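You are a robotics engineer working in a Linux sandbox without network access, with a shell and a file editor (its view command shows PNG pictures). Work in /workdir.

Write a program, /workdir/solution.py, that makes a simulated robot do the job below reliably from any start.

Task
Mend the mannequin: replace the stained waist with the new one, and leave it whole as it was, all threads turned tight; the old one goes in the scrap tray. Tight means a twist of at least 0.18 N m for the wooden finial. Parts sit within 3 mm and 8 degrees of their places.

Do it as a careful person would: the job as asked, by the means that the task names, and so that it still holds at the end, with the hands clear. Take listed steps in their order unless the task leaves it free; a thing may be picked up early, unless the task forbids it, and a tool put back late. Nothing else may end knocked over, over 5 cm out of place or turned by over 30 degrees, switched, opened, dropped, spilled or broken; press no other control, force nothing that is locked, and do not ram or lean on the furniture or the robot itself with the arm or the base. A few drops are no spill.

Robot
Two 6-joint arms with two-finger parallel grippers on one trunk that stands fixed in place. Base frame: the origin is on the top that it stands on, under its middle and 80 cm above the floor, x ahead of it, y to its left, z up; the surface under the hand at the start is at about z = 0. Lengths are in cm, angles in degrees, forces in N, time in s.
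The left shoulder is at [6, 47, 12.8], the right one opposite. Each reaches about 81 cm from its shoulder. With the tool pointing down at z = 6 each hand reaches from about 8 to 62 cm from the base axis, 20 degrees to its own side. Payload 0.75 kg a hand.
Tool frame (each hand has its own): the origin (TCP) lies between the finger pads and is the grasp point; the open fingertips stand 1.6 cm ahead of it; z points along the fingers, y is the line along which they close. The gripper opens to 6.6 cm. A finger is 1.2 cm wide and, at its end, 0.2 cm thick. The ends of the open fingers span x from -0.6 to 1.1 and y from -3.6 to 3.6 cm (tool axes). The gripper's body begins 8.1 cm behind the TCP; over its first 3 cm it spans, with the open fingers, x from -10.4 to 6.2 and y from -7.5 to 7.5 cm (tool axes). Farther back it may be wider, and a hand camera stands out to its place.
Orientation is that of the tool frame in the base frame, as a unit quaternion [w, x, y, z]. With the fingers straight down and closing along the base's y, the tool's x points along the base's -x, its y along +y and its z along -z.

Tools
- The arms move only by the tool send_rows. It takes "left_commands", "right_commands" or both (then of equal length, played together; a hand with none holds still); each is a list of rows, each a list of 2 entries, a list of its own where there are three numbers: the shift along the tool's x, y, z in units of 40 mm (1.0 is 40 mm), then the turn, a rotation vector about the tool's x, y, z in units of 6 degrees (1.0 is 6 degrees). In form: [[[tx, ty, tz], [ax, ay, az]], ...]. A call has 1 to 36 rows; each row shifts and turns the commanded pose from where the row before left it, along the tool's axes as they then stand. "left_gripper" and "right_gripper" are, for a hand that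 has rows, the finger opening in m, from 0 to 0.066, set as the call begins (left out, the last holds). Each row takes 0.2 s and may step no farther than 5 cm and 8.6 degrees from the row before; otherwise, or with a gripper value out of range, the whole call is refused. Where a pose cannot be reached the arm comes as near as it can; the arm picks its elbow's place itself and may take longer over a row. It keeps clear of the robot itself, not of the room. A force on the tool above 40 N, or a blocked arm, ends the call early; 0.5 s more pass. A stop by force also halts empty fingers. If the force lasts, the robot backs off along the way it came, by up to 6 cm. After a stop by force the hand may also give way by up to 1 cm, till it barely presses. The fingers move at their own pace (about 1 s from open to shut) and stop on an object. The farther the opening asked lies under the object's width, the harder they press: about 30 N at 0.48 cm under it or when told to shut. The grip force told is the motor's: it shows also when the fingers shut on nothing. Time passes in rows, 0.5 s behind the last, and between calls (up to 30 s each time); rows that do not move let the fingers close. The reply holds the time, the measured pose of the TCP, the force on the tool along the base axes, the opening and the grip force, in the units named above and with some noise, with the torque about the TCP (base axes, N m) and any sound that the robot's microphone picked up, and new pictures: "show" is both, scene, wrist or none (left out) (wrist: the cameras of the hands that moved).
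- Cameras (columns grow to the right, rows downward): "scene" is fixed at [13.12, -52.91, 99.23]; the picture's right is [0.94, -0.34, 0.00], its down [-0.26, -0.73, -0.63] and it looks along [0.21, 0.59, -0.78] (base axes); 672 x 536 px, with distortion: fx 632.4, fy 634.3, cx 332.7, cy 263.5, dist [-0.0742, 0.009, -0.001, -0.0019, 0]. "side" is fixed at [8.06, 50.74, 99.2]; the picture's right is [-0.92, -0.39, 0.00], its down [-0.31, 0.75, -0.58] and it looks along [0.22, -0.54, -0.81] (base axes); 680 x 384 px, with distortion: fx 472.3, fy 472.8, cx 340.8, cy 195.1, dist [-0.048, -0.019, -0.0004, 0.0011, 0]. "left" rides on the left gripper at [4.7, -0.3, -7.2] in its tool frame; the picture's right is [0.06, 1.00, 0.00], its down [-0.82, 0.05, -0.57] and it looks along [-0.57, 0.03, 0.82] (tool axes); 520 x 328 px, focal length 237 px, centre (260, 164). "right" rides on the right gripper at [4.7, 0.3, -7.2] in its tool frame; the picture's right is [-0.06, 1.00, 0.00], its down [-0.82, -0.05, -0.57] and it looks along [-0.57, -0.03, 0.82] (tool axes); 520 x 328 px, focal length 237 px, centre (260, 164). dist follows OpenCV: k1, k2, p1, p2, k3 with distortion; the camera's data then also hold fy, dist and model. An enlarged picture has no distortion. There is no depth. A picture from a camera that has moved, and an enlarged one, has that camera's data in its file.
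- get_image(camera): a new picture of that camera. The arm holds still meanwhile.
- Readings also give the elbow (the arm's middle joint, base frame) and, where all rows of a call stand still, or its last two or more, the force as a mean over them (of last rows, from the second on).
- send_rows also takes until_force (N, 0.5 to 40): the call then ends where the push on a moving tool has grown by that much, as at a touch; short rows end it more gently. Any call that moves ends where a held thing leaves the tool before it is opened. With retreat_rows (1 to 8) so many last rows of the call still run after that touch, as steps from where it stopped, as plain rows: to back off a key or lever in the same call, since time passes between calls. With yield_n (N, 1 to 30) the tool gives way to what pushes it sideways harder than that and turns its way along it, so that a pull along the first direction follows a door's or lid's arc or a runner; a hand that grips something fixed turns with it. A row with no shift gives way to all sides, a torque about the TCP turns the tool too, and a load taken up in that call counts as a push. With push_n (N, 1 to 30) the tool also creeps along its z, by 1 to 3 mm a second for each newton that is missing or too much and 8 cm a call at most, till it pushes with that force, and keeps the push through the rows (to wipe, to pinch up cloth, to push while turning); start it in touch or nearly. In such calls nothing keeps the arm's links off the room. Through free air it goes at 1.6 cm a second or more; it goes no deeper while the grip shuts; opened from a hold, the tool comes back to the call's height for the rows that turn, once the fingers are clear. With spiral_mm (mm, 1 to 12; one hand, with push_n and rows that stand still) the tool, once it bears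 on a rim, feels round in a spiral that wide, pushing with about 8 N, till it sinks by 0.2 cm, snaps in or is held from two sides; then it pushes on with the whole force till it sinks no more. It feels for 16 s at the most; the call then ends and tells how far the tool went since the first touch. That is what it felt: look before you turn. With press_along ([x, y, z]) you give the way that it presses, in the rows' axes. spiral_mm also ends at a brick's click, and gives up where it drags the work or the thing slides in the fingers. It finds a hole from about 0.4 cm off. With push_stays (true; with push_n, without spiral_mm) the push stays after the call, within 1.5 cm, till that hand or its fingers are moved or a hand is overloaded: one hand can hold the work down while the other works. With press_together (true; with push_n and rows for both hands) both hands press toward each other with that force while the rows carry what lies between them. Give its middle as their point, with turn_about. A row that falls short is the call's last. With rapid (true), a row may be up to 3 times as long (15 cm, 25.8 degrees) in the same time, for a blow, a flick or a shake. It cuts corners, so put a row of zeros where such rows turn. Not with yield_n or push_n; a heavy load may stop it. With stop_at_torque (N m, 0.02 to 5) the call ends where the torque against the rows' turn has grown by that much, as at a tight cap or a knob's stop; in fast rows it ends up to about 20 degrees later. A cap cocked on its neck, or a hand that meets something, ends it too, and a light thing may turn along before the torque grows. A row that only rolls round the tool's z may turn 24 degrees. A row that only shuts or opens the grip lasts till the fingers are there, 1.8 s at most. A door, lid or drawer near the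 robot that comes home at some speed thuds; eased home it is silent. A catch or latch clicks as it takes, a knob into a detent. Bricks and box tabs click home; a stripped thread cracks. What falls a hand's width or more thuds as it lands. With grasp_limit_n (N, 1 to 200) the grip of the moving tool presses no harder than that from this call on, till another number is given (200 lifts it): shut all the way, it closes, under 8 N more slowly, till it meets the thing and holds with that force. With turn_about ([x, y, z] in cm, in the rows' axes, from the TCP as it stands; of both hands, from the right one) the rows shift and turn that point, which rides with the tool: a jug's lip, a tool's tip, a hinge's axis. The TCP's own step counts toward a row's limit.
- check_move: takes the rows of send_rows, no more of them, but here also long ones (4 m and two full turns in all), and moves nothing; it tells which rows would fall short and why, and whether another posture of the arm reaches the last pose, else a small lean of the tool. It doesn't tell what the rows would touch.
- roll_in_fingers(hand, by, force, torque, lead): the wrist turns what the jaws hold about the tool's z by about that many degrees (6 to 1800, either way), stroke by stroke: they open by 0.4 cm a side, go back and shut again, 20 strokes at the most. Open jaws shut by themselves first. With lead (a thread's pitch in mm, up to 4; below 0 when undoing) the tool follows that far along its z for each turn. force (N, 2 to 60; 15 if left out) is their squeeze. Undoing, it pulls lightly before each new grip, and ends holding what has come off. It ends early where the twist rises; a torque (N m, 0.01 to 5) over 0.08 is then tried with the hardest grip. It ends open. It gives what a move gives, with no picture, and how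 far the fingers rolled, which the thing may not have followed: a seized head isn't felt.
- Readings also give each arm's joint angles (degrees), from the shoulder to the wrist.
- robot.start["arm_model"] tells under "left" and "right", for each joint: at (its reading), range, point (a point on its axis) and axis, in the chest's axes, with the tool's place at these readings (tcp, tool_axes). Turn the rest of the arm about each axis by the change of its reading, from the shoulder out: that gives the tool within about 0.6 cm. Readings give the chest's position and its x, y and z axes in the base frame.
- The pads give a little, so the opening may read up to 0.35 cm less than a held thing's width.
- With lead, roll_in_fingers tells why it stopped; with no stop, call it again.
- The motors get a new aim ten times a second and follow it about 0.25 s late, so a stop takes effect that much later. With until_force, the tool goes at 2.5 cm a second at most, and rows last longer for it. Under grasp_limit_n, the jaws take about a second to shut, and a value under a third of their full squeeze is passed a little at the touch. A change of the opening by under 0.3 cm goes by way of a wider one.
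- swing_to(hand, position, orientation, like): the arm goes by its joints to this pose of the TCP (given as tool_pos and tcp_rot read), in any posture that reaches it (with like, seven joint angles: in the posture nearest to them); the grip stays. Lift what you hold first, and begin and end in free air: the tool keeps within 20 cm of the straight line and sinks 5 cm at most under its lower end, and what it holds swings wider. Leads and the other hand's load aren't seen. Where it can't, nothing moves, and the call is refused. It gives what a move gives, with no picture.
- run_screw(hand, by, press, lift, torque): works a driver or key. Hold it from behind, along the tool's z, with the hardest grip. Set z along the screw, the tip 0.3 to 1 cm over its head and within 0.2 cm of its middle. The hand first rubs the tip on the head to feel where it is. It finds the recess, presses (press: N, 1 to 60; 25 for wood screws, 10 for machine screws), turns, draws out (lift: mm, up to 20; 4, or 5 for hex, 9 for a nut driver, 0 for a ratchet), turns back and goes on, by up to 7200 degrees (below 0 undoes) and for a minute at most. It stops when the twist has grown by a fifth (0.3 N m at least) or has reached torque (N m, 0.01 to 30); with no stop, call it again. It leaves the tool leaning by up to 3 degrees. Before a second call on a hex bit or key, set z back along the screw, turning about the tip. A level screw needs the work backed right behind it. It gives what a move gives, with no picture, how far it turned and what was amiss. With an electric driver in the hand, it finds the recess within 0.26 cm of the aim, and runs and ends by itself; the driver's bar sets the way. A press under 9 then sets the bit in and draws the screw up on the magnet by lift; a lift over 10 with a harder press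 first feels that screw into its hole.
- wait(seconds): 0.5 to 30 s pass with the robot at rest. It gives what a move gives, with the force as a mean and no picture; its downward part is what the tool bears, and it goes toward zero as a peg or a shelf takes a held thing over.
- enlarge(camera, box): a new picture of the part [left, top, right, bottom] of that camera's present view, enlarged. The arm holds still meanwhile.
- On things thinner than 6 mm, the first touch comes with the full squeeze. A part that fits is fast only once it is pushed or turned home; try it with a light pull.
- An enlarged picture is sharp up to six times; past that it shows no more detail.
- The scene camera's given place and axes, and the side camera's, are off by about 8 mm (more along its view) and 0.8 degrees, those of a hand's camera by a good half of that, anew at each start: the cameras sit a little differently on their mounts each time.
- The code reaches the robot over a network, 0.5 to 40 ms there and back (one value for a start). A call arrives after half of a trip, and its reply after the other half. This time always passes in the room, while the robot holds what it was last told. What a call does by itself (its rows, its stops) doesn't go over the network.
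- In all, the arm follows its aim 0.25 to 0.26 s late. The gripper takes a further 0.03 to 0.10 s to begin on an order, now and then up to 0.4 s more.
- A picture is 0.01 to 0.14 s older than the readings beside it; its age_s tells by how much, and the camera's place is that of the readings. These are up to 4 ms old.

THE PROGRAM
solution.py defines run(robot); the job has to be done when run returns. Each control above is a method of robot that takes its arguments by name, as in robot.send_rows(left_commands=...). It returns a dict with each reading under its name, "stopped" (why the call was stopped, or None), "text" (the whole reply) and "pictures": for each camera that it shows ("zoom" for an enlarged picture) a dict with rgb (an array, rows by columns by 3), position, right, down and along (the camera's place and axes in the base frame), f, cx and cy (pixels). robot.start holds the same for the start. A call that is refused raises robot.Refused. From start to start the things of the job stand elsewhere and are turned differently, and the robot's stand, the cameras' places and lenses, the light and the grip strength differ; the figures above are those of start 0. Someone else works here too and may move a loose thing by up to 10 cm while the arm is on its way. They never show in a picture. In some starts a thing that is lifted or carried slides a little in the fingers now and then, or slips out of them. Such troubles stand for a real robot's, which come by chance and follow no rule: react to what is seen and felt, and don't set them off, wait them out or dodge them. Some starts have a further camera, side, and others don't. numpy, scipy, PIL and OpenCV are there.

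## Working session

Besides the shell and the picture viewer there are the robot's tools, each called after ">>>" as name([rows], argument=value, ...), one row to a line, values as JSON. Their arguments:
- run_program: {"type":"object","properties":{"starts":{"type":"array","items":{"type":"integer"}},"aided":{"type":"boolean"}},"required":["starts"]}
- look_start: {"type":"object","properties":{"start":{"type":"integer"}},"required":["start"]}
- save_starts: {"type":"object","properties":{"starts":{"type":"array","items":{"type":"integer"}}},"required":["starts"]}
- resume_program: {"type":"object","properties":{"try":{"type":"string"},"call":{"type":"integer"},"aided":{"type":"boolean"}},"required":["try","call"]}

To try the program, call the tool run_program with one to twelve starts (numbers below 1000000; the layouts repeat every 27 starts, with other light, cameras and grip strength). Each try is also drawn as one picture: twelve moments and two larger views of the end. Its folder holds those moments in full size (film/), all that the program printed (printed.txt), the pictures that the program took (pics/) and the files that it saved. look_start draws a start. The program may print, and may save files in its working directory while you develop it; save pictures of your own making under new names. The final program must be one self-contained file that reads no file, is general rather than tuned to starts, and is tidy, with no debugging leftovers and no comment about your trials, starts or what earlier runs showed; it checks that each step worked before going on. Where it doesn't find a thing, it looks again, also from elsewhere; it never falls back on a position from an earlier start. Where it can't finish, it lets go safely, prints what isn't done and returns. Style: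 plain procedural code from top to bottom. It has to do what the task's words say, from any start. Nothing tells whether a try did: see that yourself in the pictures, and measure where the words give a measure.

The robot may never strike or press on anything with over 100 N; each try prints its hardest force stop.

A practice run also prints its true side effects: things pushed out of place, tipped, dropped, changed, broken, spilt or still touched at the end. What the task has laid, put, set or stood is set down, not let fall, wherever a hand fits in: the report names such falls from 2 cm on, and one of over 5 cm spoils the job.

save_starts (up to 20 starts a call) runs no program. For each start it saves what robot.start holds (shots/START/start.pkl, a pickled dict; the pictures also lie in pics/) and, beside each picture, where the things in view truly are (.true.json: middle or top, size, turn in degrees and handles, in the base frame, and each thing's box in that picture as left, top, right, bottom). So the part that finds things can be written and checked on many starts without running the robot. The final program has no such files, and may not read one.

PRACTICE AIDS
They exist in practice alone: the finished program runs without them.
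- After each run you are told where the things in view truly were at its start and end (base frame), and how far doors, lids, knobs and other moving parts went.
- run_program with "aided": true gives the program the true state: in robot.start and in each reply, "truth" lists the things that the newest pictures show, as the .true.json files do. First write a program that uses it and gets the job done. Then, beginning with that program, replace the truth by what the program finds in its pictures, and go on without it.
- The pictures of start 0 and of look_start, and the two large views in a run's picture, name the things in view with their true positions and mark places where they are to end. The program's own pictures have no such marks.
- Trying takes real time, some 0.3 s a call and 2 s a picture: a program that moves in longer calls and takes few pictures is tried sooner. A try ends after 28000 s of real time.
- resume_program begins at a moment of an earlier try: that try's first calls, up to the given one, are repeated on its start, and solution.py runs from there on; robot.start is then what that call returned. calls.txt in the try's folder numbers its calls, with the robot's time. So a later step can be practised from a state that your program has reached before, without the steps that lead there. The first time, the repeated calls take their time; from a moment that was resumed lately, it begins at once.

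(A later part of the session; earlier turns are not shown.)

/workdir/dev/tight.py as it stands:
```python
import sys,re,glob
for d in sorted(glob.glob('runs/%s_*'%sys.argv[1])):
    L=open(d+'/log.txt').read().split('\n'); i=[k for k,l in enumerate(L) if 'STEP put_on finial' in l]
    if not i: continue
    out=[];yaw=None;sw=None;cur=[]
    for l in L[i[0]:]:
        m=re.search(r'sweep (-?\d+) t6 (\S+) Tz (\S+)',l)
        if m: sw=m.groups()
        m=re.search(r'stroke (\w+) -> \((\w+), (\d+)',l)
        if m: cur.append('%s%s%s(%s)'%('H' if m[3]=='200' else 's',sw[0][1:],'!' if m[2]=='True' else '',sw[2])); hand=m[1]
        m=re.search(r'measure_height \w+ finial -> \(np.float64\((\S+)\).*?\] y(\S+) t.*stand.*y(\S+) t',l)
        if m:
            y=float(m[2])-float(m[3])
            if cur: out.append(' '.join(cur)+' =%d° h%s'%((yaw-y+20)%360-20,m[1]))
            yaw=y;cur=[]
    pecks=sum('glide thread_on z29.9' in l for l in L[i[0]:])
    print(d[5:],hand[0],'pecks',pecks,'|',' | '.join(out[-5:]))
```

>>> run_program(starts=[113,115,119,121,122,123,124,125,126,127,128,129], aided=true)

```text
start 113: the program ran to its end; ended at 1415 s after 779 calls; force stops 0; side effects: none; picture: runs/019_start113/film.png
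truly, at the start (base frame, cm): mannequin stand middle [32.0, 1.0, 13.0], turned -90.0 degrees; hip section middle [32.0, 1.0, 7.8], turned -90.0 degrees; waist middle [48.8, -14.9, 2.0], turned 21.0 degrees; bust section middle [31.8, 1.0, 17.3], turned -90.0 degrees; shoulder section middle [32.0, 1.0, 21.2], turned -90.0 degrees; neck section middle [32.0, 1.0, 23.7], turned -90.0 degrees; wooden finial middle [32.0, 1.0, 26.5], turned -90.0 degrees; stained waist middle [32.0, 1.0, 12.8], turned -90.0 degrees; scrap tray top [36.0, 23.0, 0.4], turned -90.0 degrees; yellow tailor chalk middle [37.6, -51.2, 0.4], turned -70.0 degrees; green tape measure middle [25.6, -56.0, 0.2], its own corners [[21.7, -49.7, 0.0], [27.1, -46.8, 0.0], [25.3, -47.3, 0.0], [19.9, -50.3, 0.0]], 97% lying open; curved ruler middle [47.7, 47.6, 0.1], turned -97.0 degrees; pattern weight middle [38.0, -63.0, 2.0], turned -90.0 degrees; scrap tray middle [36.0, 23.0, 1.5], turned -90.0 degrees; pattern weight middle [40.0, -71.5, 2.0], turned -90.0 degrees; spare part board middle [36.0, -20.0, 0.7], turned -90.0 degrees
truly, at the end (base frame, cm): mannequin stand middle [31.9, 1.0, 13.0], turned -91.0 degrees; hip section middle [32.0, 1.0, 7.8], turned -92.0 degrees; waist middle [32.0, 1.0, 12.8], turned -92.0 degrees; bust section middle [31.7, 1.0, 17.3], turned -92.0 degrees; shoulder section middle [32.0, 1.0, 21.2], turned -91.0 degrees; neck section middle [31.9, 1.0, 23.7], turned -94.0 degrees; wooden finial middle [31.9, 1.0, 26.5], turned 76.0 degrees; stained waist middle [36.0, 23.0, 2.4], turned 0.0 degrees; scrap tray top [36.0, 23.0, 0.4], turned -90.0 degrees; curved ruler middle [47.7, 47.6, 0.1], turned -97.0 degrees; pattern weight middle [38.0, -63.0, 2.0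], turned -90.0 degrees; pattern weight middle [51.0, -70.0, 2.0], turned -90.0 degrees; yellow tailor chalk middle [37.6, -51.2, 0.4], turned -70.0 degrees; pattern weight middle [40.0, -71.5, 2.0], turned -90.0 degrees; green tape measure middle [25.6, -56.0, 0.2], its own corners [[21.7, -49.7, 0.0], [27.1, -46.8, 0.0], [25.3, -47.3, 0.0], [19.9, -50.3, 0.0]], 97% lying open; scrap tray middle [36.0, 23.0, 1.5], turned -90.0 degrees
The mannequin is mended.
0 | setbacks:

start 115: the program ran to its end; ended at 1340 s after 721 calls; force stops 0; side effects: none; picture: runs/019_start115/film.png
truly, at the start (base frame, cm): mannequin stand middle [32.0, 1.0, 13.0], turned -90.0 degrees; hip section middle [32.0, 1.0, 7.8], turned -90.0 degrees; waist middle [23.4, -12.1, 2.0], turned -10.0 degrees; bust section middle [31.8, 1.0, 17.3], turned -90.0 degrees; shoulder section middle [32.0, 1.0, 21.2], turned -90.0 degrees; neck section middle [32.0, 1.0, 23.7], turned -90.0 degrees; wooden finial middle [32.0, 1.0, 26.5], turned -90.0 degrees; stained waist middle [32.0, 1.0, 12.8], turned -90.0 degrees; scrap tray top [36.0, 23.0, 0.4], turned -90.0 degrees; yellow tailor chalk middle [37.6, -51.2, 0.4], turned -70.0 degrees; green tape measure middle [25.6, -56.0, 0.2], its own corners [[21.7, -49.7, 0.0], [27.1, -46.8, 0.0], [25.3, -47.3, 0.0], [19.9, -50.3, 0.0]], 97% lying open; curved ruler middle [47.7, 47.6, 0.1], turned -97.0 degrees; pattern weight middle [38.0, -63.0, 2.0], turned -90.0 degrees; scrap tray middle [36.0, 23.0, 1.5], turned -90.0 degrees; pattern weight middle [40.0, -71.5, 2.0], turned -90.0 degrees; spare part board middle [36.7, -19.1, 0.7], turned -91.0 degrees
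truly, at the end (base frame, cm): mannequin stand middle [32.0, 1.1, 13.0], turned -90.0 degrees; hip section middle [32.0, 1.1, 7.8], turned -90.0 degrees; waist middle [32.0, 1.1, 12.8], turned -90.0 degrees; bust section middle [31.8, 1.1, 17.3], turned -90.0 degrees; shoulder section middle [32.0, 1.0, 21.2], turned -90.0 degrees; neck section middle [32.0, 1.1, 23.7], turned -91.0 degrees; wooden finial middle [32.0, 1.1, 26.5], turned -78.0 degrees; stained waist middle [36.4, 23.3, 2.4], turned 0.0 degrees; scrap tray top [36.1, 22.9, 0.4], turned -90.0 degrees; pattern weight middle [38.0, -63.0, 2.0], turned -90.0 degrees; yellow tailor chalk middle [37.6, -51.2, 0.4], turned -70.0 degrees; curved ruler middle [47.7, 47.6, 0.1], turned -97.0 degrees; pattern weight middle [51.0, -70.0, 2.0], turned -90.0 degrees; pattern weight middle [40.0, -71.5, 2.0], turned -90.0 degrees; green tape measure middle [25.6, -56.0, 0.2], its own corners [[21.7, -49.7, 0.0], [27.1, -46.8, 0.0], [25.3, -47.3, 0.0], [19.9, -50.3, 0.0]], 97% lying open; scrap tray middle [36.1, 22.9, 1.5], turned -90.0 degrees
The mannequin is mended.
0 | setbacks:

start 119: the program ran to its end; ended at 1448 s after 752 calls; force stops 0; side effects: none; picture: runs/019_start119/film.png
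truly, at the start (base frame, cm): mannequin stand middle [22.0, 4.3, 13.0], turned -63.0 degrees; hip section middle [22.0, 4.3, 7.8], turned -63.0 degrees; waist middle [41.0, 3.6, 2.0], turned -61.0 degrees; bust section middle [21.8, 4.2, 17.3], turned -63.0 degrees; shoulder section middle [22.0, 4.3, 21.2], turned -63.0 degrees; neck section middle [22.0, 4.3, 23.7], turned -63.0 degrees; wooden finial middle [22.0, 4.3, 26.5], turned -63.0 degrees; stained waist middle [22.0, 4.3, 12.8], turned -63.0 degrees; scrap tray top [36.0, 23.0, 0.4], turned -90.0 degrees; yellow tailor chalk middle [37.6, -51.2, 0.4], turned -70.0 degrees; green tape measure middle [25.6, -56.0, 0.2], its own corners [[21.7, -49.7, 0.0], [27.1, -46.8, 0.0], [25.3, -47.3, 0.0], [19.9, -50.3, 0.0]], 97% lying open; pattern weight middle [38.0, -63.0, 2.0], turned -90.0 degrees; scrap tray middle [36.0, 23.0, 1.5], turned -90.0 degrees; pattern weight middle [40.0, -71.5, 2.0], turned -90.0 degrees; spare part board middle [35.2, -19.6, 0.7], turned -88.0 degrees; pattern weight middle [51.0, -70.0, 2.0], turned -90.0 degrees
truly, at the end (base frame, cm): mannequin stand middle [22.0, 4.3, 13.0], turned -63.0 degrees; hip section middle [22.0, 4.3, 7.8], turned -63.0 degrees; waist middle [22.1, 4.3, 12.8], turned -64.0 degrees; bust section middle [21.8, 4.1, 17.3], turned -65.0 degrees; shoulder section middle [22.0, 4.2, 21.2], turned -65.0 degrees; neck section middle [22.1, 4.3, 23.7], turned -64.0 degrees; wooden finial middle [22.0, 4.3, 26.5], turned -169.0 degrees; stained waist middle [36.5, 23.1, 2.4], turned 90.0 degrees; scrap tray top [36.0, 23.0, 0.4], turned -90.0 degrees; curved ruler middle [47.7, 47.6, 0.1], turned -97.0 degrees; pattern weight middle [38.0, -63.0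, 2.0], turned -90.0 degrees; yellow tailor chalk middle [37.6, -51.2, 0.4], turned -70.0 degrees; pattern weight middle [51.0, -70.0, 2.0], turned -90.0 degrees; pattern weight middle [40.0, -71.5, 2.0], turned -90.0 degrees; green tape measure middle [25.6, -56.0, 0.2], its own corners [[21.7, -49.7, 0.0], [27.1, -46.8, 0.0], [25.3, -47.3, 0.0], [19.9, -50.3, 0.0]], 97% lying open; scrap tray middle [36.0, 23.0, 1.5], turned -90.0 degrees
The mannequin is mended.
0 | setbacks:

start 121: the program ran to its end; ended at 1378 s after 727 calls; force stops 0; side effects: none; picture: runs/019_start121/film.png
truly, at the start (base frame, cm): mannequin stand middle [21.8, 9.5, 13.0], turned -92.0 degrees; hip section middle [21.8, 9.5, 7.8], turned -92.0 degrees; waist middle [45.3, -11.1, 2.0], turned 136.0 degrees; bust section middle [21.6, 9.5, 17.3], turned -92.0 degrees; shoulder section middle [21.8, 9.5, 21.2], turned -92.0 degrees; neck section middle [21.8, 9.5, 23.7], turned -92.0 degrees; wooden finial middle [21.8, 9.5, 26.5], turned -92.0 degrees; stained waist middle [21.8, 9.5, 12.8], turned -92.0 degrees; scrap tray top [36.0, 28.0, 0.4], turned -90.0 degrees; green tape measure middle [25.6, -51.0, 0.2], its own corners [[21.7, -44.7, 0.0], [27.1, -41.8, 0.0], [25.3, -42.3, 0.0], [19.9, -45.3, 0.0]], 97% lying open; yellow tailor chalk middle [37.6, -46.2, 0.4], turned -70.0 degrees; pattern weight middle [38.0, -58.0, 2.0], turned -90.0 degrees; pattern weight middle [40.0, -66.5, 2.0], turned -90.0 degrees; scrap tray middle [36.0, 28.0, 1.5], turned -90.0 degrees; pattern weight middle [51.0, -65.0, 2.0], turned -90.0 degrees
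truly, at the end (base frame, cm): mannequin stand middle [21.8, 9.5, 13.0], turned -92.0 degrees; hip section middle [21.8, 9.5, 7.8], turned -93.0 degrees; waist middle [21.8, 9.5, 12.8], turned -92.0 degrees; bust section middle [21.5, 9.5, 17.3], turned -94.0 degrees; shoulder section middle [21.8, 9.5, 21.2], turned -93.0 degrees; neck section middle [21.8, 9.5, 23.7], turned -92.0 degrees; wooden finial middle [21.8, 9.5, 26.5], turned 166.0 degrees; stained waist middle [36.5, 28.1, 2.4], turned 30.0 degrees; scrap tray top [36.0, 28.0, 0.4], turned -90.0 degrees; curved ruler middle [47.7, 52.6, 0.1], turned -97.0 degrees; pattern weight middle [51.0, -65.0, 2.0], turned -90.0 degrees; pattern weight middle [38.0, -58.0, 2.0], turned -90.0 degrees; pattern weight middle [40.0, -66.5, 2.0], turned -90.0 degrees; yellow tailor chalk middle [37.6, -46.2, 0.4], turned -70.0 degrees; green tape measure middle [25.6, -51.0, 0.2], its own corners [[21.7, -44.7, 0.0], [27.1, -41.8, 0.0], [25.3, -42.3, 0.0], [19.9, -45.3, 0.0]], 97% lying open; scrap tray middle [36.0, 28.0, 1.5], turned -90.0 degrees
The mannequin is mended.
0 | setbacks:

start 122: the program ran to its end; ended at 1490 s after 789 calls; force stops 0; side effects: none; picture: runs/019_start122/film.png
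truly, at the start (base frame, cm): mannequin stand middle [32.0, -4.0, 13.0], turned -90.0 degrees; hip section middle [32.0, -4.0, 7.8], turned -90.0 degrees; waist middle [31.3, -15.0, 2.0], turned 0.0 degrees; bust section middle [31.8, -4.0, 17.3], turned -90.0 degrees; shoulder section middle [32.0, -4.0, 21.2], turned -90.0 degrees; neck section middle [32.0, -4.0, 23.7], turned -90.0 degrees; wooden finial middle [32.0, -4.0, 26.5], turned -90.0 degrees; stained waist middle [32.0, -4.0, 12.8], turned -90.0 degrees; scrap tray top [35.3, 17.9, 0.4], turned -91.0 degrees; yellow tailor chalk middle [37.6, -56.2, 0.4], turned -70.0 degrees; curved ruler middle [47.7, 42.6, 0.1], turned -97.0 degrees; green tape measure middle [25.6, -61.0, 0.2], its own corners [[21.7, -54.7, 0.0], [27.1, -51.8, 0.0], [25.3, -52.3, 0.0], [19.9, -55.3, 0.0]], 97% lying open; pattern weight middle [38.0, -68.0, 2.0], turned -90.0 degrees; spare part board middle [36.2, -24.8, 0.7], turned -92.0 degrees; scrap tray middle [35.3, 17.9, 1.5], turned -91.0 degrees; pattern weight middle [40.0, -76.5, 2.0], turned -90.0 degrees
truly, at the end (base frame, cm): mannequin stand middle [32.1, -4.0, 13.0], turned -90.0 degrees; hip section middle [32.1, -4.0, 7.8], turned -87.0 degrees; waist middle [32.0, -4.0, 12.8], turned -86.0 degrees; bust section middle [31.8, -4.0, 17.3], turned -86.0 degrees; shoulder section middle [32.0, -4.0, 21.2], turned -90.0 degrees; neck section middle [32.1, -4.0, 23.7], turned -91.0 degrees; wooden finial middle [32.1, -4.0, 26.5], turned -32.0 degrees; stained waist middle [35.2, 18.0, 2.4], turned -1.0 degrees; scrap tray top [35.4, 17.9, 0.4], turned -91.0 degrees; yellow tailor chalk middle [37.6, -56.2, 0.4], turned -70.0 degrees; pattern weight middle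 [38.0, -68.0, 2.0], turned -90.0 degrees; curved ruler middle [47.7, 42.6, 0.1], turned -97.0 degrees; pattern weight middle [51.0, -75.0, 2.0], turned -90.0 degrees; pattern weight middle [40.0, -76.5, 2.0], turned -90.0 degrees; green tape measure middle [25.6, -61.0, 0.2], its own corners [[21.7, -54.7, 0.0], [27.1, -51.8, 0.0], [25.3, -52.3, 0.0], [19.9, -55.3, 0.0]], 97% lying open; spare part board middle [36.2, -24.8, 0.7], turned -92.0 degrees
The mannequin is mended.
1 | setbacks: | the fingers did not close on the finial

start 123: the program ran to its end; ended at 1365 s after 733 calls; force stops 0; side effects: none; picture: runs/019_start123/film.png
truly, at the start (base frame, cm): mannequin stand middle [22.3, -2.5, 13.0], turned -94.0 degrees; hip section middle [22.3, -2.5, 7.8], turned -94.0 degrees; waist middle [37.1, -7.7, 2.0], turned -66.0 degrees; bust section middle [22.1, -2.5, 17.3], turned -94.0 degrees; shoulder section middle [22.3, -2.5, 21.2], turned -94.0 degrees; neck section middle [22.3, -2.5, 23.7], turned -94.0 degrees; wooden finial middle [22.3, -2.5, 26.5], turned -94.0 degrees; stained waist middle [22.3, -2.5, 12.8], turned -94.0 degrees; scrap tray top [36.0, 18.0, 0.4], turned -90.0 degrees; yellow tailor chalk middle [37.6, -56.2, 0.4], turned -70.0 degrees; green tape measure middle [25.6, -61.0, 0.2], its own corners [[21.7, -54.7, 0.0], [27.1, -51.8, 0.0], [25.3, -52.3, 0.0], [19.9, -55.3, 0.0]], 97% lying open; curved ruler middle [47.7, 42.6, 0.1], turned -97.0 degrees; pattern weight middle [38.0, -68.0, 2.0], turned -90.0 degrees; spare part board middle [36.5, -24.8, 0.7], turned -87.0 degrees; scrap tray middle [36.0, 18.0, 1.5], turned -90.0 degrees; pattern weight middle [40.0, -76.5, 2.0], turned -90.0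 degrees
truly, at the end (base frame, cm): mannequin stand middle [22.4, -2.5, 13.0], turned -94.0 degrees; hip section middle [22.4, -2.5, 7.8], turned -93.0 degrees; waist middle [22.4, -2.5, 12.8], turned -90.0 degrees; bust section middle [22.2, -2.5, 17.3], turned -94.0 degrees; shoulder section middle [22.4, -2.4, 21.2], turned -94.0 degrees; neck section middle [22.4, -2.5, 23.7], turned -94.0 degrees; wooden finial middle [22.4, -2.5, 26.5], turned 133.0 degrees; stained waist middle [36.2, 18.2, 2.4], turned 0.0 degrees; scrap tray top [36.1, 18.0, 0.4], turned -90.0 degrees; yellow tailor chalk middle [37.6, -56.2, 0.4], turned -70.0 degrees; pattern weight middle [38.0, -68.0, 2.0], turned -90.0 degrees; curved ruler middle [47.7, 42.6, 0.1], turned -97.0 degrees; pattern weight middle [51.0, -75.0, 2.0], turned -90.0 degrees; pattern weight middle [40.0, -76.5, 2.0], turned -90.0 degrees; green tape measure middle [25.6, -61.0, 0.2], its own corners [[21.7, -54.7, 0.0], [27.1, -51.8, 0.0], [25.3, -52.3, 0.0], [19.9, -55.3, 0.0]], 97% lying open; spare part board middle [36.5, -24.8, 0.7], turned -87.0 degrees
The mannequin is mended.
0 | setbacks:

start 124: the program ran to its end; ended at 1622 s after 871 calls; force stops 0; side effects: none; picture: runs/019_start124/film.png
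truly, at the start (base frame, cm): mannequin stand middle [29.3, -4.2, 13.0], turned -93.0 degrees; hip section middle [29.3, -4.2, 7.8], turned -93.0 degrees; waist middle [21.9, -19.3, 2.0], turned -68.0 degrees; bust section middle [29.0, -4.2, 17.3], turned -93.0 degrees; shoulder section middle [29.3, -4.2, 21.2], turned -93.0 degrees; neck section middle [29.3, -4.2, 23.7], turned -93.0 degrees; wooden finial middle [29.3, -4.2, 26.5], turned -93.0 degrees; stained waist middle [29.3, -4.2, 12.8], turned -93.0 degrees; scrap tray top [36.0, 18.0, 0.4], turned -90.0 degrees; yellow tailor chalk middle [37.6, -56.2, 0.4], turned -70.0 degrees; curved ruler middle [47.7, 42.6, 0.1], turned -97.0 degrees; green tape measure middle [25.6, -61.0, 0.2], its own corners [[21.7, -54.7, 0.0], [27.1, -51.8, 0.0], [25.3, -52.3, 0.0], [19.9, -55.3, 0.0]], 97% lying open; pattern weight middle [38.0, -68.0, 2.0], turned -90.0 degrees; spare part board middle [36.4, -24.8, 0.7], turned -91.0 degrees; scrap tray middle [36.0, 18.0, 1.5], turned -90.0 degrees; pattern weight middle [40.0, -76.5, 2.0], turned -90.0 degrees
truly, at the end (base frame, cm): mannequin stand middle [29.3, -4.3, 13.0], turned -93.0 degrees; hip section middle [29.3, -4.3, 7.8], turned -92.0 degrees; waist middle [29.3, -4.3, 12.8], turned -92.0 degrees; bust section middle [29.0, -4.3, 17.3], turned -98.0 degrees; shoulder section middle [29.3, -4.3, 21.2], turned -94.0 degrees; neck section middle [29.3, -4.3, 23.7], turned -94.0 degrees; wooden finial middle [29.3, -4.3, 26.5], turned 88.0 degrees; stained waist middle [36.1, 18.3, 2.4], turned 0.0 degrees; scrap tray top [36.1, 17.9, 0.4], turned -90.0 degrees; yellow tailor chalk middle [37.6, -56.2, 0.4], turned -70.0 degrees; pattern weight middle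 [38.0, -68.0, 2.0], turned -90.0 degrees; curved ruler middle [47.7, 42.6, 0.1], turned -97.0 degrees; pattern weight middle [51.0, -75.0, 2.0], turned -90.0 degrees; pattern weight middle [40.0, -76.5, 2.0], turned -90.0 degrees; green tape measure middle [25.6, -61.0, 0.2], its own corners [[21.7, -54.7, 0.0], [27.1, -51.8, 0.0], [25.3, -52.3, 0.0], [19.9, -55.3, 0.0]], 97% lying open; spare part board middle [36.4, -24.8, 0.7], turned -91.0 degrees
The mannequin is mended.
2 | setbacks: | the front of the new waist cannot be told from its back

start 125: the program ran to its end; ended at 106 s after 67 calls; force stops 0; side effects: none; picture: runs/019_start125/film.png
truly, at the start (base frame, cm): mannequin stand middle [32.0, -4.0, 13.0], turned -90.0 degrees; hip section middle [32.0, -4.0, 7.8], turned -90.0 degrees; waist middle [38.9, -22.5, 2.9], turned -67.0 degrees; bust section middle [31.8, -4.0, 17.3], turned -90.0 degrees; shoulder section middle [32.0, -4.0, 21.2], turned -90.0 degrees; neck section middle [32.0, -4.0, 23.7], turned -90.0 degrees; wooden finial middle [32.0, -4.0, 26.5], turned -90.0 degrees; stained waist middle [32.0, -4.0, 12.8], turned -90.0 degrees; scrap tray top [36.9, 17.9, 0.4], turned -89.0 degrees; yellow tailor chalk middle [37.6, -56.2, 0.4], turned -70.0 degrees; green tape measure middle [25.6, -61.0, 0.2], its own corners [[21.7, -54.7, 0.0], [27.1, -51.8, 0.0], [25.3, -52.3, 0.0], [19.9, -55.3, 0.0]], 97% lying open; curved ruler middle [47.7, 42.6, 0.1], turned -97.0 degrees; pattern weight middle [38.0, -68.0, 2.0], turned -90.0 degrees; spare part board middle [37.1, -24.4, 0.7], turned -89.0 degrees; scrap tray middle [36.9, 17.9, 1.5], turned -89.0 degrees; pattern weight middle [40.0, -76.5,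 2.0], turned -90.0 degrees
truly, at the end (base frame, cm): mannequin stand middle [32.0, -4.0, 13.0], turned -90.0 degrees; hip section middle [32.0, -4.0, 7.8], turned -90.0 degrees; waist middle [38.9, -22.5, 2.9], turned -67.0 degrees; bust section middle [31.8, -4.0, 17.3], turned -90.0 degrees; shoulder section middle [32.0, -4.0, 21.2], turned -90.0 degrees; neck section middle [32.0, -4.0, 23.7], turned -90.0 degrees; wooden finial middle [32.0, -4.0, 26.5], turned -90.0 degrees; stained waist middle [32.0, -4.0, 12.8], turned -90.0 degrees; scrap tray top [36.9, 17.9, 0.4], turned -89.0 degrees; yellow tailor chalk middle [37.6, -56.2, 0.4], turned -70.0 degrees; pattern weight middle [38.0, -68.0, 2.0], turned -90.0 degrees; curved ruler middle [47.7, 42.6, 0.1], turned -97.0 degrees; pattern weight middle [51.0, -75.0, 2.0], turned -90.0 degrees; pattern weight middle [40.0, -76.5, 2.0], turned -90.0 degrees; green tape measure middle [25.6, -61.0, 0.2], its own corners [[21.7, -54.7, 0.0], [27.1, -51.8, 0.0], [25.3, -52.3, 0.0], [19.9, -55.3, 0.0]], 97% lying open; spare part board middle [37.1, -24.4, 0.7], turned -89.0 degrees
Stopped, as the left camera does not show its fingers. Not done: look over the table, take off the finial, take off the neck, take off the shoulder, take off the bust, scrap the stained waist, put on the new waist, put on the bust, put on the shoulder, put on the neck, put on the finial, check on the stained waist
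6 | setbacks: | the left camera does not show its fingers

start 126: the program ran to its end; ended at 1376 s after 739 calls; force stops 0; side effects: none; picture: runs/019_start126/film.png
truly, at the start (base frame, cm): mannequin stand middle [21.2, 5.1, 13.0], turned -82.0 degrees; hip section middle [21.2, 5.1, 7.8], turned -82.0 degrees; waist middle [45.5, -7.0, 2.0], turned 38.0 degrees; bust section middle [20.9, 5.1, 17.3], turned -82.0 degrees; shoulder section middle [21.2, 5.1, 21.2], turned -82.0 degrees; neck section middle [21.2, 5.1, 23.7], turned -82.0 degrees; wooden finial middle [21.2, 5.1, 26.5], turned -82.0 degrees; stained waist middle [21.2, 5.1, 12.8], turned -82.0 degrees; scrap tray top [36.0, 23.0, 0.4], turned -90.0 degrees; yellow tailor chalk middle [37.6, -51.2, 0.4], turned -70.0 degrees; green tape measure middle [25.6, -56.0, 0.2], its own corners [[21.7, -49.7, 0.0], [27.1, -46.8, 0.0], [25.3, -47.3, 0.0], [19.9, -50.3, 0.0]], 97% lying open; pattern weight middle [38.0, -63.0, 2.0], turned -90.0 degrees; scrap tray middle [36.0, 23.0, 1.5], turned -90.0 degrees; pattern weight middle [40.0, -71.5, 2.0], turned -90.0 degrees; spare part board middle [35.1, -21.0, 0.7], turned -88.0 degrees; pattern weight middle [51.0, -70.0, 2.0], turned -90.0 degrees
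truly, at the end (base frame, cm): mannequin stand middle [21.2, 5.1, 13.0], turned -82.0 degrees; hip section middle [21.2, 5.1, 7.8], turned -81.0 degrees; waist middle [21.2, 5.1, 12.8], turned -78.0 degrees; bust section middle [21.0, 5.0, 17.3], turned -81.0 degrees; shoulder section middle [21.2, 5.1, 21.2], turned -82.0 degrees; neck section middle [21.2, 5.1, 23.7], turned -82.0 degrees; wooden finial middle [21.2, 5.1, 26.5], turned 118.0 degrees; stained waist middle [36.1, 23.3, 2.4], turned -150.0 degrees; scrap tray top [36.0, 23.0, 0.4], turned -90.0 degrees; curved ruler middle [47.7, 47.6, 0.1], turned -97.0 degrees; yellow tailor chalk middle [37.6, -51.2, 0.4], turned -70.0 degrees; pattern weight middle [38.0, -63.0, 2.0], turned -90.0 degrees; pattern weight middle [51.0, -70.0, 2.0], turned -90.0 degrees; pattern weight middle [40.0, -71.5, 2.0], turned -90.0 degrees; green tape measure middle [25.6, -56.0, 0.2], its own corners [[21.7, -49.7, 0.0], [27.1, -46.8, 0.0], [25.3, -47.3, 0.0], [19.9, -50.3, 0.0]], 97% lying open; scrap tray middle [36.0, 23.0, 1.5], turned -90.0 degrees
The mannequin is mended.
0 | setbacks:

start 127: the program ran to its end; ended at 1401 s after 757 calls; force stops 0; side effects: none; picture: runs/019_start127/film.png
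truly, at the start (base frame, cm): mannequin stand middle [21.3, -6.9, 13.0], turned -109.0 degrees; hip section middle [21.3, -6.9, 7.8], turned -109.0 degrees; waist middle [49.2, -7.5, 2.0], turned 119.0 degrees; bust section middle [21.0, -6.8, 17.3], turned -109.0 degrees; shoulder section middle [21.3, -6.9, 21.2], turned -109.0 degrees; neck section middle [21.3, -6.9, 23.7], turned -109.0 degrees; wooden finial middle [21.3, -6.9, 26.5], turned -109.0 degrees; stained waist middle [21.3, -6.9, 12.8], turned -109.0 degrees; scrap tray top [36.0, 18.0, 0.4], turned -90.0 degrees; yellow tailor chalk middle [37.6, -56.2, 0.4], turned -70.0 degrees; green tape measure middle [25.6, -61.0, 0.2], its own corners [[21.7, -54.7, 0.0], [27.1, -51.8, 0.0], [25.3, -52.3, 0.0], [19.9, -55.3, 0.0]], 97% lying open; curved ruler middle [47.7, 42.6, 0.1], turned -97.0 degrees; pattern weight middle [38.0, -68.0, 2.0], turned -90.0 degrees; spare part board middle [36.0, -25.0, 0.7], turned -90.0 degrees; scrap tray middle [36.0, 18.0, 1.5], turned -90.0 degrees; pattern weight middle [40.0, -76.5, 2.0], turned -90.0 degrees
truly, at the end (base frame, cm): mannequin stand middle [21.3, -6.9, 13.0], turned -111.0 degrees; hip section middle [21.3, -6.9, 7.8], turned -114.0 degrees; waist middle [21.3, -6.9, 12.8], turned -115.0 degrees; bust section middle [21.1, -6.9, 17.3], turned -110.0 degrees; shoulder section middle [21.3, -6.9, 21.2], turned -110.0 degrees; neck section middle [21.3, -7.0, 23.7], turned -111.0 degrees; wooden finial middle [21.3, -6.9, 26.5], turned -150.0 degrees; stained waist middle [36.3, 18.2, 2.4], turned 1.0 degrees; scrap tray top [36.1, 17.9, 0.4], turned -90.0 degrees; yellow tailor chalk middle [37.6, -56.2, 0.4], turned -70.0 degrees; pattern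 weight middle [38.0, -68.0, 2.0], turned -90.0 degrees; curved ruler middle [47.7, 42.6, 0.1], turned -97.0 degrees; pattern weight middle [51.0, -75.0, 2.0], turned -90.0 degrees; pattern weight middle [40.0, -76.5, 2.0], turned -90.0 degrees; green tape measure middle [25.6, -61.0, 0.2], its own corners [[21.7, -54.7, 0.0], [27.1, -51.8, 0.0], [25.3, -52.3, 0.0], [19.9, -55.3, 0.0]], 97% lying open; spare part board middle [36.0, -25.0, 0.7], turned -90.0 degrees
The mannequin is mended.
1 | setbacks: | no pose to look from is within reach

start 128: the program ran to its end; ended at 1415 s after 777 calls; force stops 0; side effects: none; picture: runs/019_start128/film.png
truly, at the start (base frame, cm): mannequin stand middle [32.0, -4.0, 13.0], turned -90.0 degrees; hip section middle [32.0, -4.0, 7.8], turned -90.0 degrees; waist middle [25.8, -17.3, 2.0], turned -113.0 degrees; bust section middle [31.8, -4.0, 17.3], turned -90.0 degrees; shoulder section middle [32.0, -4.0, 21.2], turned -90.0 degrees; neck section middle [32.0, -4.0, 23.7], turned -90.0 degrees; wooden finial middle [32.0, -4.0, 26.5], turned -90.0 degrees; stained waist middle [32.0, -4.0, 12.8], turned -90.0 degrees; scrap tray top [36.0, 18.0, 0.4], turned -90.0 degrees; yellow tailor chalk middle [37.6, -56.2, 0.4], turned -70.0 degrees; curved ruler middle [47.7, 42.6, 0.1], turned -97.0 degrees; green tape measure middle [25.6, -61.0, 0.2], its own corners [[21.7, -54.7, 0.0], [27.1, -51.8, 0.0], [25.3, -52.3, 0.0], [19.9, -55.3, 0.0]], 97% lying open; pattern weight middle [38.0, -68.0, 2.0], turned -90.0 degrees; spare part board middle [36.6, -24.6, 0.7], turned -88.0 degrees; scrap tray middle [36.0, 18.0, 1.5], turned -90.0 degrees; pattern weight middle [40.0, -76.5, 2.0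], turned -90.0 degrees
truly, at the end (base frame, cm): mannequin stand middle [32.0, -4.0, 13.0], turned -90.0 degrees; hip section middle [32.0, -4.0, 7.8], turned -91.0 degrees; waist middle [32.0, -4.0, 12.8], turned -91.0 degrees; bust section middle [31.8, -4.0, 17.3], turned -91.0 degrees; shoulder section middle [32.0, -4.1, 21.2], turned -91.0 degrees; neck section middle [32.0, -4.1, 23.7], turned -91.0 degrees; wooden finial middle [32.0, -4.0, 26.5], turned 116.0 degrees; stained waist middle [36.6, 18.3, 2.4], turned 0.0 degrees; scrap tray top [36.2, 17.9, 0.4], turned -90.0 degrees; yellow tailor chalk middle [37.6, -56.2, 0.4], turned -70.0 degrees; pattern weight middle [38.0, -68.0, 2.0], turned -90.0 degrees; curved ruler middle [47.7, 42.6, 0.1], turned -97.0 degrees; pattern weight middle [51.0, -75.0, 2.0], turned -90.0 degrees; pattern weight middle [40.0, -76.5, 2.0], turned -90.0 degrees; green tape measure middle [25.6, -61.0, 0.2], its own corners [[21.7, -54.7, 0.0], [27.1, -51.8, 0.0], [25.3, -52.3, 0.0], [19.9, -55.3, 0.0]], 97% lying open; spare part board middle [36.6, -24.6, 0.7], turned -88.0 degrees
The mannequin is mended.
0 | setbacks:

start 129: the program ran to its end; ended at 1446 s after 801 calls; force stops 0; side effects: none; picture: runs/019_start129/film.png
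truly, at the start (base frame, cm): mannequin stand middle [32.0, -4.0, 13.0], turned -90.0 degrees; hip section middle [32.0, -4.0, 7.8], turned -90.0 degrees; waist middle [25.5, -21.0, 2.0], turned 56.0 degrees; bust section middle [31.8, -4.0, 17.3], turned -90.0 degrees; shoulder section middle [32.0, -4.0, 21.2], turned -90.0 degrees; neck section middle [32.0, -4.0, 23.7], turned -90.0 degrees; wooden finial middle [32.0, -4.0, 26.5], turned -90.0 degrees; stained waist middle [32.0, -4.0, 12.8], turned -90.0 degrees; scrap tray top [36.0, 18.0, 0.4], turned -90.0 degrees; yellow tailor chalk middle [37.6, -56.2, 0.4], turned -70.0 degrees; curved ruler middle [47.7, 42.6, 0.1], turned -97.0 degrees; green tape measure middle [25.6, -61.0, 0.2], its own corners [[21.7, -54.7, 0.0], [27.1, -51.8, 0.0], [25.3, -52.3, 0.0], [19.9, -55.3, 0.0]], 97% lying open; pattern weight middle [38.0, -68.0, 2.0], turned -90.0 degrees; spare part board middle [35.3, -25.3, 0.7], turned -99.0 degrees; scrap tray middle [36.0, 18.0, 1.5], turned -90.0 degrees; pattern weight middle [40.0, -76.5, 2.0], turned -90.0 degrees
truly, at the end (base frame, cm): mannequin stand middle [32.0, -4.0, 13.0], turned -90.0 degrees; hip section middle [32.0, -4.0, 7.8], turned -91.0 degrees; waist middle [32.0, -4.0, 12.8], turned -87.0 degrees; bust section middle [31.8, -4.0, 17.3], turned -88.0 degrees; shoulder section middle [32.1, -4.0, 21.2], turned -91.0 degrees; neck section middle [32.1, -3.9, 23.7], turned -91.0 degrees; wooden finial middle [32.0, -4.0, 26.5], turned 9.0 degrees; stained waist middle [36.3, 18.1, 2.4], turned 0.0 degrees; scrap tray top [36.1, 17.9, 0.4], turned -90.0 degrees; yellow tailor chalk middle [37.6, -56.2, 0.4], turned -70.0 degrees; pattern weight middle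 [38.0, -68.0, 2.0], turned -90.0 degrees; curved ruler middle [47.7, 42.6, 0.1], turned -97.0 degrees; pattern weight middle [51.0, -75.0, 2.0], turned -90.0 degrees; pattern weight middle [40.0, -76.5, 2.0], turned -90.0 degrees; green tape measure middle [25.6, -61.0, 0.2], its own corners [[21.7, -54.7, 0.0], [27.1, -51.8, 0.0], [25.3, -52.3, 0.0], [19.9, -55.3, 0.0]], 97% lying open; spare part board middle [35.3, -25.3, 0.7], turned -99.0 degrees
The mannequin is mended.
1 | setbacks: | the arm was stopped: stopped in row 8 (right hand): the held thing left the tool; the commanded pose is now the measured one
```

```bash
cd /workdir; for d in runs/019_*; do echo $d; grep -A1 "PROBE base" $d/log.txt | cut -c1-260; done; python3 dev/tight.py 019 | cut -c1-220
```

```text
runs/019_start113
[774 t1405] PROBE base [ 0.02  0.01  0.02  0.01  0.03 -0.01  0.02  0.04  0.    0.    0.05 -0.03  0.04  0.01  0.02  0.03] 
PROBE 0.18/0/1 0.11/0/4 0.13/0/5 0.08/0/8 0.06/0/9 0.22/0/11 0.18/1/14 0.29/1/15 0.34/3/17 0.42/4/19 0.35/6/22 0.44/8/23
runs/019_start115
[716 t1329] PROBE base [ 0.08  0.04 -0.02  0.    0.03  0.05  0.05  0.07  0.02  0.07  0.03  0.05  0.05  0.04  0.04  0.01] 
PROBE 0.28/0/1 0.34/1/3 0.46/2/5
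runs/019_start119
[747 t1437] PROBE base [ 0.02  0.    0.04  0.03  0.02  0.01  0.    0.02 -0.02  0.01  0.03  0.04 -0.01  0.02  0.    0.02] 
PROBE 0.23/0/2 0.27/1/4 0.34/1/6 0.39/2/8 0.36/3/10 0.45/5/12
runs/019_start121
[722 t1368] PROBE base [ 0.04  0.    0.03  0.02  0.03  0.03  0.04 -0.02  0.03  0.05  0.04  0.03  0.01  0.05  0.1   0.05] 
PROBE 0.18/0/2 0.28/1/3 0.26/3/6 0.30/4/7 0.30/5/9 0.21/5/11 0.23/5/13 0.22/5/16 0.21/5/17 0.18/6/19 0.17/6/21 0.09/6/23 0.12/6/25 0.06/6/27 0.03/6/29 0.19/6/31
runs/019_start122
[784 t1480] PROBE base [ 0.06 -0.03  0.01  0.01  0.01  0.02  0.04  0.04  0.08  0.08  0.09  0.03  0.08  0.08  0.08  0.  ] 
PROBE 0.16/0/2 0.43/1/4
runs/019_start123
[728 t1353] PROBE base [ 0.01  0.03  0.02  0.02  0.02  0.01  0.05 -0.01 -0.01  0.03  0.05  0.06 -0.05  0.08  0.05  0.05] 
PROBE 0.22/0/2 0.23/0/3 0.10/0/5 0.18/0/8 0.17/0/9 0.16/0/12 0.09/0/13 0.20/0/15 0.05/0/18 0.18/1/19 0.28/1/21 0.21/1/24 0.45/1/25
runs/019_start124
[866 t1611] PROBE base [ 0.02 -0.01  0.05 -0.02  0.05  0.01  0.    0.01  0.02  0.05  0.    0.02  0.07  0.08  0.    0.07] 
PROBE 0.20/0/1 0.30/0/3 0.24/0/5 0.26/1/7 0.14/1/9 0.15/1/12 0.11/1/13 0.07/1/15 0.08/1/17 0.03/1/19 0.19/1/20 0.30/1/23 0.34/1/24 0.42/1/27 0.51/2/29
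runs/019_start125
runs/019_start126
[734 t1364] PROBE base [ 0.05  0.02  0.07  0.03  0.    0.03  0.    0.06  0.01  0.02  0.03  0.01 -0.01  0.01  0.02 -0.04] 
PROBE 0.23/0/0 0.42/0/3 0.28/1/5 0.35/3/7 0.42/4/9 0.35/6/11 0.50/7/14
runs/019_start127
[752 t1390] PROBE base [ 0.07 -0.04  0.03  0.03 -0.03  0.02 -0.01  0.02  0.    0.03  0.04  0.04  0.05  0.02  0.04  0.01] 
PROBE 0.13/0/1 0.30/0/2 0.19/0/5 0.23/0/7 0.39/1/9 0.29/2/12 0.36/3/13 0.38/5/15 0.38/7/17 0.40/8/19 0.40/10/21 0.39/12/23 0.46/12/25
runs/019_start128
[772 t1404] PROBE base [-0.01  0.02  0.    0.01  0.01  0.03  0.01  0.04  0.05  0.02  0.04  0.01  0.06 -0.02  0.03 -0.01] 
PROBE 0.30/0/1 0.31/0/4 0.35/1/6 0.28/1/8 0.29/1/10 0.23/1/12 0.22/2/13 0.06/2/16 0.05/2/18 0.09/2/20 0.07/2/21 0.17/2/24 0.01/2/26 0.18/2/27 0.19/2/29 0.30/2/31
runs/019_start129
[796 t1435] PROBE base [ 0.02  0.02 -0.01 -0.01  0.   -0.01  0.06  0.04  0.    0.05  0.02  0.03  0.02  0.06  0.06  0.05] 
PROBE 0.24/0/1 0.36/0/3 0.38/1/5 0.34/1/7 0.28/1/9 0.28/1/11 0.12/1/14 0.05/1/16 0.08/1/18 -0.01/1/20 0.05/1/22 0.05/1/24 0.14/1/26 0.17/1/27 0.30/2/30 0.29/2/31
019_start113 l pecks 1 | s118(0.13) s118(0.12) =218° h0.2 | s118(0.14) s119(0.13) =210° h0.19 | s114!(-0.12) =97° h0.11 | H19!(-0.14) =17° h0.04 | H18!(-0.14) =4° h0.01
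019_start115 l pecks 0 | s110(0.17) s110(0.12) =215° h0.1 | s110(0.15) s110(0.14) =216° h0.05 | s19!(-0.21) =17° h0.02 | H35!(-0.22) =16° h0.0 | H3!(-0.26) =2° h-0.01
019_start119 l pecks 0 | s130(0.08) s129(0.14) =252° h0.12 | s130(0.23) s130(0.22) =145° h0.13 | s128(0.25) s15!(-0.13) =4° h-0.06 | H3!(-0.32) =1° h-0.01 | H10!(-0.12) =3° h-0.02
019_start121 l pecks 1 | s129(0.13) s129(0.13) =253° h0.18 | s129(0.12) s129(0.14) =250° h0.11 | s130(0.26) s23!(-0.2) =124° h0.05 | H29!(-0.25) =17° h0.03 | H3!(-0.12) =2° h-0.01
019_start122 r pecks 2 | s129(0.19) s130(0.09) =254° h0.12 | s130(0.0) s130(0.15) =221° h0.05 | s30!(0.01) =1° h0.09 | H39!(-0.02) =21° h0.06 | H3!(-0.27) =0° h0.0
019_start123 r pecks 1 | s129(0.13) s129(0.07) =257° h0.09 | s129(0.12) s129(0.09) =257° h0.02 | s123!(-0.13) =116° h0.02 | H20!(-0.32) =16° h0.01 | H27!(-0.19) =6° h0.02
019_start124 r pecks 1 | s129(0.17) s130(0.19) =154° h0.02 | s6!(-0.12) =0° h0.04 | H40(0.37) =6° h0.01 | H3!(-0.11) =0° h0.06 | H5!(-0.13) =0° h0.08
019_start126 l pecks 0 | s130(0.1) s130(0.05) =258° h0.12 | s130(0.09) s129(0.13) =256° h0.05 | s106!(-0.13) =95° h0.02 | H36!(-0.19) =13° h-0.01 | H8!(-0.06) =6° h-0.0
019_start127 r pecks 0 | s130(0.12) s130(0.12) =254° h0.15 | s131(0.12) s130(0.11) =255° h0.1 | s130(0.17) s17!(-0.08) =112° h0.07 | H16!(-0.23) =15° h0.06 | H13!(-0.11) =2° h0.11
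019_start128 r pecks 0 | s131(0.04) s129(0.12) =250° h0.15 | s131(0.13) s130(0.14) =252° h0.08 | s130(0.13) s20!(-0.17) =126° h0.09 | H30!(-0.1) =19° h0.03 | H3!(-0.09) =1° h0.05
019_start129 r pecks 0 | s131(0.08) s131(0.16) =252° h0.12 | s129(0.1) s130(0.13) =252° h0.05 | s129(0.14) s46!(-0.16) =133° h0.01 | H32!(-0.11) =30° h0.04 | H2!(-0.02) =1° h0.02
```

```bash
cd /workdir; for d in runs/019_*; do echo $d; grep -E "SETBACK|MOVED|STOPPED|>>" $d/log.txt | grep -v "torque" | cut -c1-230; done; grep calibrate runs/019_start125/log.txt | head -8 | cut -c1-200; grep -h "calibrate" runs/01[789]*/log.txt | grep '#' | awk '{print $7}' | sort | tr '\n' ' '
```

```text
runs/019_start113
runs/019_start115
runs/019_start119
runs/019_start121
runs/019_start122
[630 t1109] SETBACK the fingers did not close on the finial ['put_on', 'screw_on', '<genexpr>', 'stroke', 'take_hold', 'grasp']
[667 t1193]    STOPPED stopped in row 1 (right hand): the held thing left the tool; the commanded pose is now the measured one []
runs/019_start123
runs/019_start124
[32 t63] SETBACK the front of the new waist cannot be told from its back ['survey', 'take_stock', 'find', 'find_front']
[422 t809] SETBACK the front of the new waist cannot be told from its back ['put_on', 'find_front']
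runs/019_start125
[7 t8] SETBACK the left camera does not show its fingers ['survey', 'calibrate']
[19 t28] SETBACK the left camera does not show its fingers ['survey', 'calibrate']
[30 t46] SETBACK the left camera does not show its fingers ['survey', 'calibrate']
[41 t63] SETBACK the left camera does not show its fingers ['survey', 'calibrate']
[52 t80] SETBACK the left camera does not show its fingers ['survey', 'calibrate']
[63 t98] SETBACK the left camera does not show its fingers ['survey', 'calibrate']
runs/019_start126
runs/019_start127
[14 t14] SETBACK no pose to look from is within reach ['survey', 'find_stand', 'acquaint', 'best_pose']
runs/019_start128
runs/019_start129
[415 t762]    STOPPED stopped in row 8 (right hand): the held thing left the tool; the commanded pose is now the measured one []
[415 t762] SETBACK the arm was stopped: stopped in row 8 (right hand): the held thing left the tool; the commanded pose is now the measured one ['put_on', 'move', 'take_up', 'lift', 'glide', 'glide', 'expect_free']
[3 t3]    #0 calibrate left stand 0.66 [-0.51  0.07  0.18] [ 0.1  0.  -0.3] 0.1s stand [32.0, -4.0, 13.0] y-90.0 t0
[5 t5]    #1 calibrate left stand 0.67 [-0.53  0.09  0.23] [ 0.1  0.  -0.3] 0.1s stand [32.0, -4.0, 13.0] y-90.0 t0
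[7 t8]    #2 calibrate left stand 0.30 [-0.39  0.22 -0.1 ] [ 0.1 -0.  -0.1] 0.2s stand [32.0, -4.0, 13.0] y-90.0 t0
[7 t8] SETBACK the left camera does not show its fingers ['survey', 'calibrate']
[15 t24]    #3 calibrate left stand 0.66 [-0.53  0.09  0.25] [ 0.1  0.  -0.3] 0.2s stand [32.0, -4.0, 13.0] y-90.0 t0
[17 t26]    #4 calibrate left stand 0.66 [-0.52  0.08  0.21] [ 0.1  0.  -0.3] 0.2s stand [32.0, -4.0, 13.0] y-90.0 t0
[19 t28]    #5 calibrate left stand 0.53 [-0.57  0.11  0.27] [ 0.1  0.  -0.2] 0.1s stand [32.0, -4.0, 13.0] y-90.0 t0
[19 t28] SETBACK the left camera does not show its fingers ['survey', 'calibrate']
0.30 0.42 0.51 0.52 0.52 0.53 0.60 0.65 0.65 0.65 0.65 0.66 0.66 0.66 0.66 0.67 0.67 0.67 0.67 0.67 0.68 0.83 0.86 0.86 0.86 0.87 0.89 0.89 0.90 0.91 0.91 0.91 0.91 0.92 0.92 0.93 0.93 0.93 0.93 0.93 0.93 0.94 0.94 0.94 0.94 0.94 0.94 0.94 0.94 0.94 0.94 0.94 0.94 0.95 0.95 0.95 0.95 0.95 0.95 0.95 0.95 0.95 0.95 0.95 0.95 0.95 0.95 0.96 0.96 0.96 0.96 0.96 0.96 0.96 0.96 0.96 0.96 0.96 0.96 0.96 0.97 0.97 0.97 0.97 0.97 0.97 0.97 0.97 0.97 0.97 0.97 0.98 0.98 
```

```bash
cd /workdir; cat dev/c2.py; python3 dev/c2.py 019_start125:0 019_start125:2 019_start126:0 019_start125:5; grep -H "calibrate" runs/01[789]*/log.txt | grep '#' | awk '$7<0.88' | grep -v start125 | cut -c1-140
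```

```text
exec(open('/workdir/dev/vis.py').read())
ims=[];lab=[]
for a in sys.argv[1:]:
    r,k=a.split(':'); e=pickle.load(open(f'runs/{r}/log.pkl','rb'))['log'][int(k)]; v=thaw(e['view'])
    ims.append(draw(v,e['body'],e['seen'],e['others'],k=640/v['size'][0])); lab.append('%s %s %.2f'%(a,e['tag'],e['score']))
mont(ims,'v/a.png',2,640,lab)
runs/017_start103/log.txt:[3 t3]    #0 calibrate left stand 0.86 [ 0.29 -0.03 -0.98] [ 0.1 -0.1 -0. ] 0.2s stand [24.4, -3.6, 13.0] y-92.0 t
runs/018_start113/log.txt:[6 t7]    #1 calibrate right stand 0.87 [ 0.43  0.41 -1.09] [-0.1  0.  -0.2] 0.2s stand [32.0, 1.0, 13.0] y-90.0 t
runs/018_start114/log.txt:[3 t3]    #0 calibrate left stand 0.86 [ 0.48  0.39 -0.87] [-0.1 -0.   0.2] 0.2s stand [32.0, -4.0, 13.0] y-90.0 t
runs/018_start115/log.txt:[3 t3]    #0 calibrate left stand 0.65 [ 0.29 -0.12 -0.46] [ 0.2 -0.1 -0.4] 0.2s stand [32.0, 1.0, 13.0] y-90.0 t0
runs/018_start120/log.txt:[3 t3]    #0 calibrate left stand 0.60 [ 0.09 -0.03  0.12] [-0.   0.   0.1] 0.1s stand [29.7, 0.3, 13.0] y-90.0 t0
runs/019_start113/log.txt:[6 t7]    #1 calibrate right stand 0.86 [ 0.43  0.41 -1.09] [-0.1  0.  -0.2] 0.2s stand [32.0, 1.0, 13.0] y-90.0 t
runs/019_start115/log.txt:[3 t3]    #0 calibrate left stand 0.65 [ 0.29 -0.12 -0.47] [ 0.2 -0.1 -0.4] 0.2s stand [32.0, 1.0, 13.0] y-90.0 t0
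runs/019_start122/log.txt:[3 t3]    #0 calibrate left stand 0.83 [ 0.53  0.15 -0.89] [-0.1  0.   0.2] 0.2s stand [32.0, -4.0, 13.0] y-90.0 t
```

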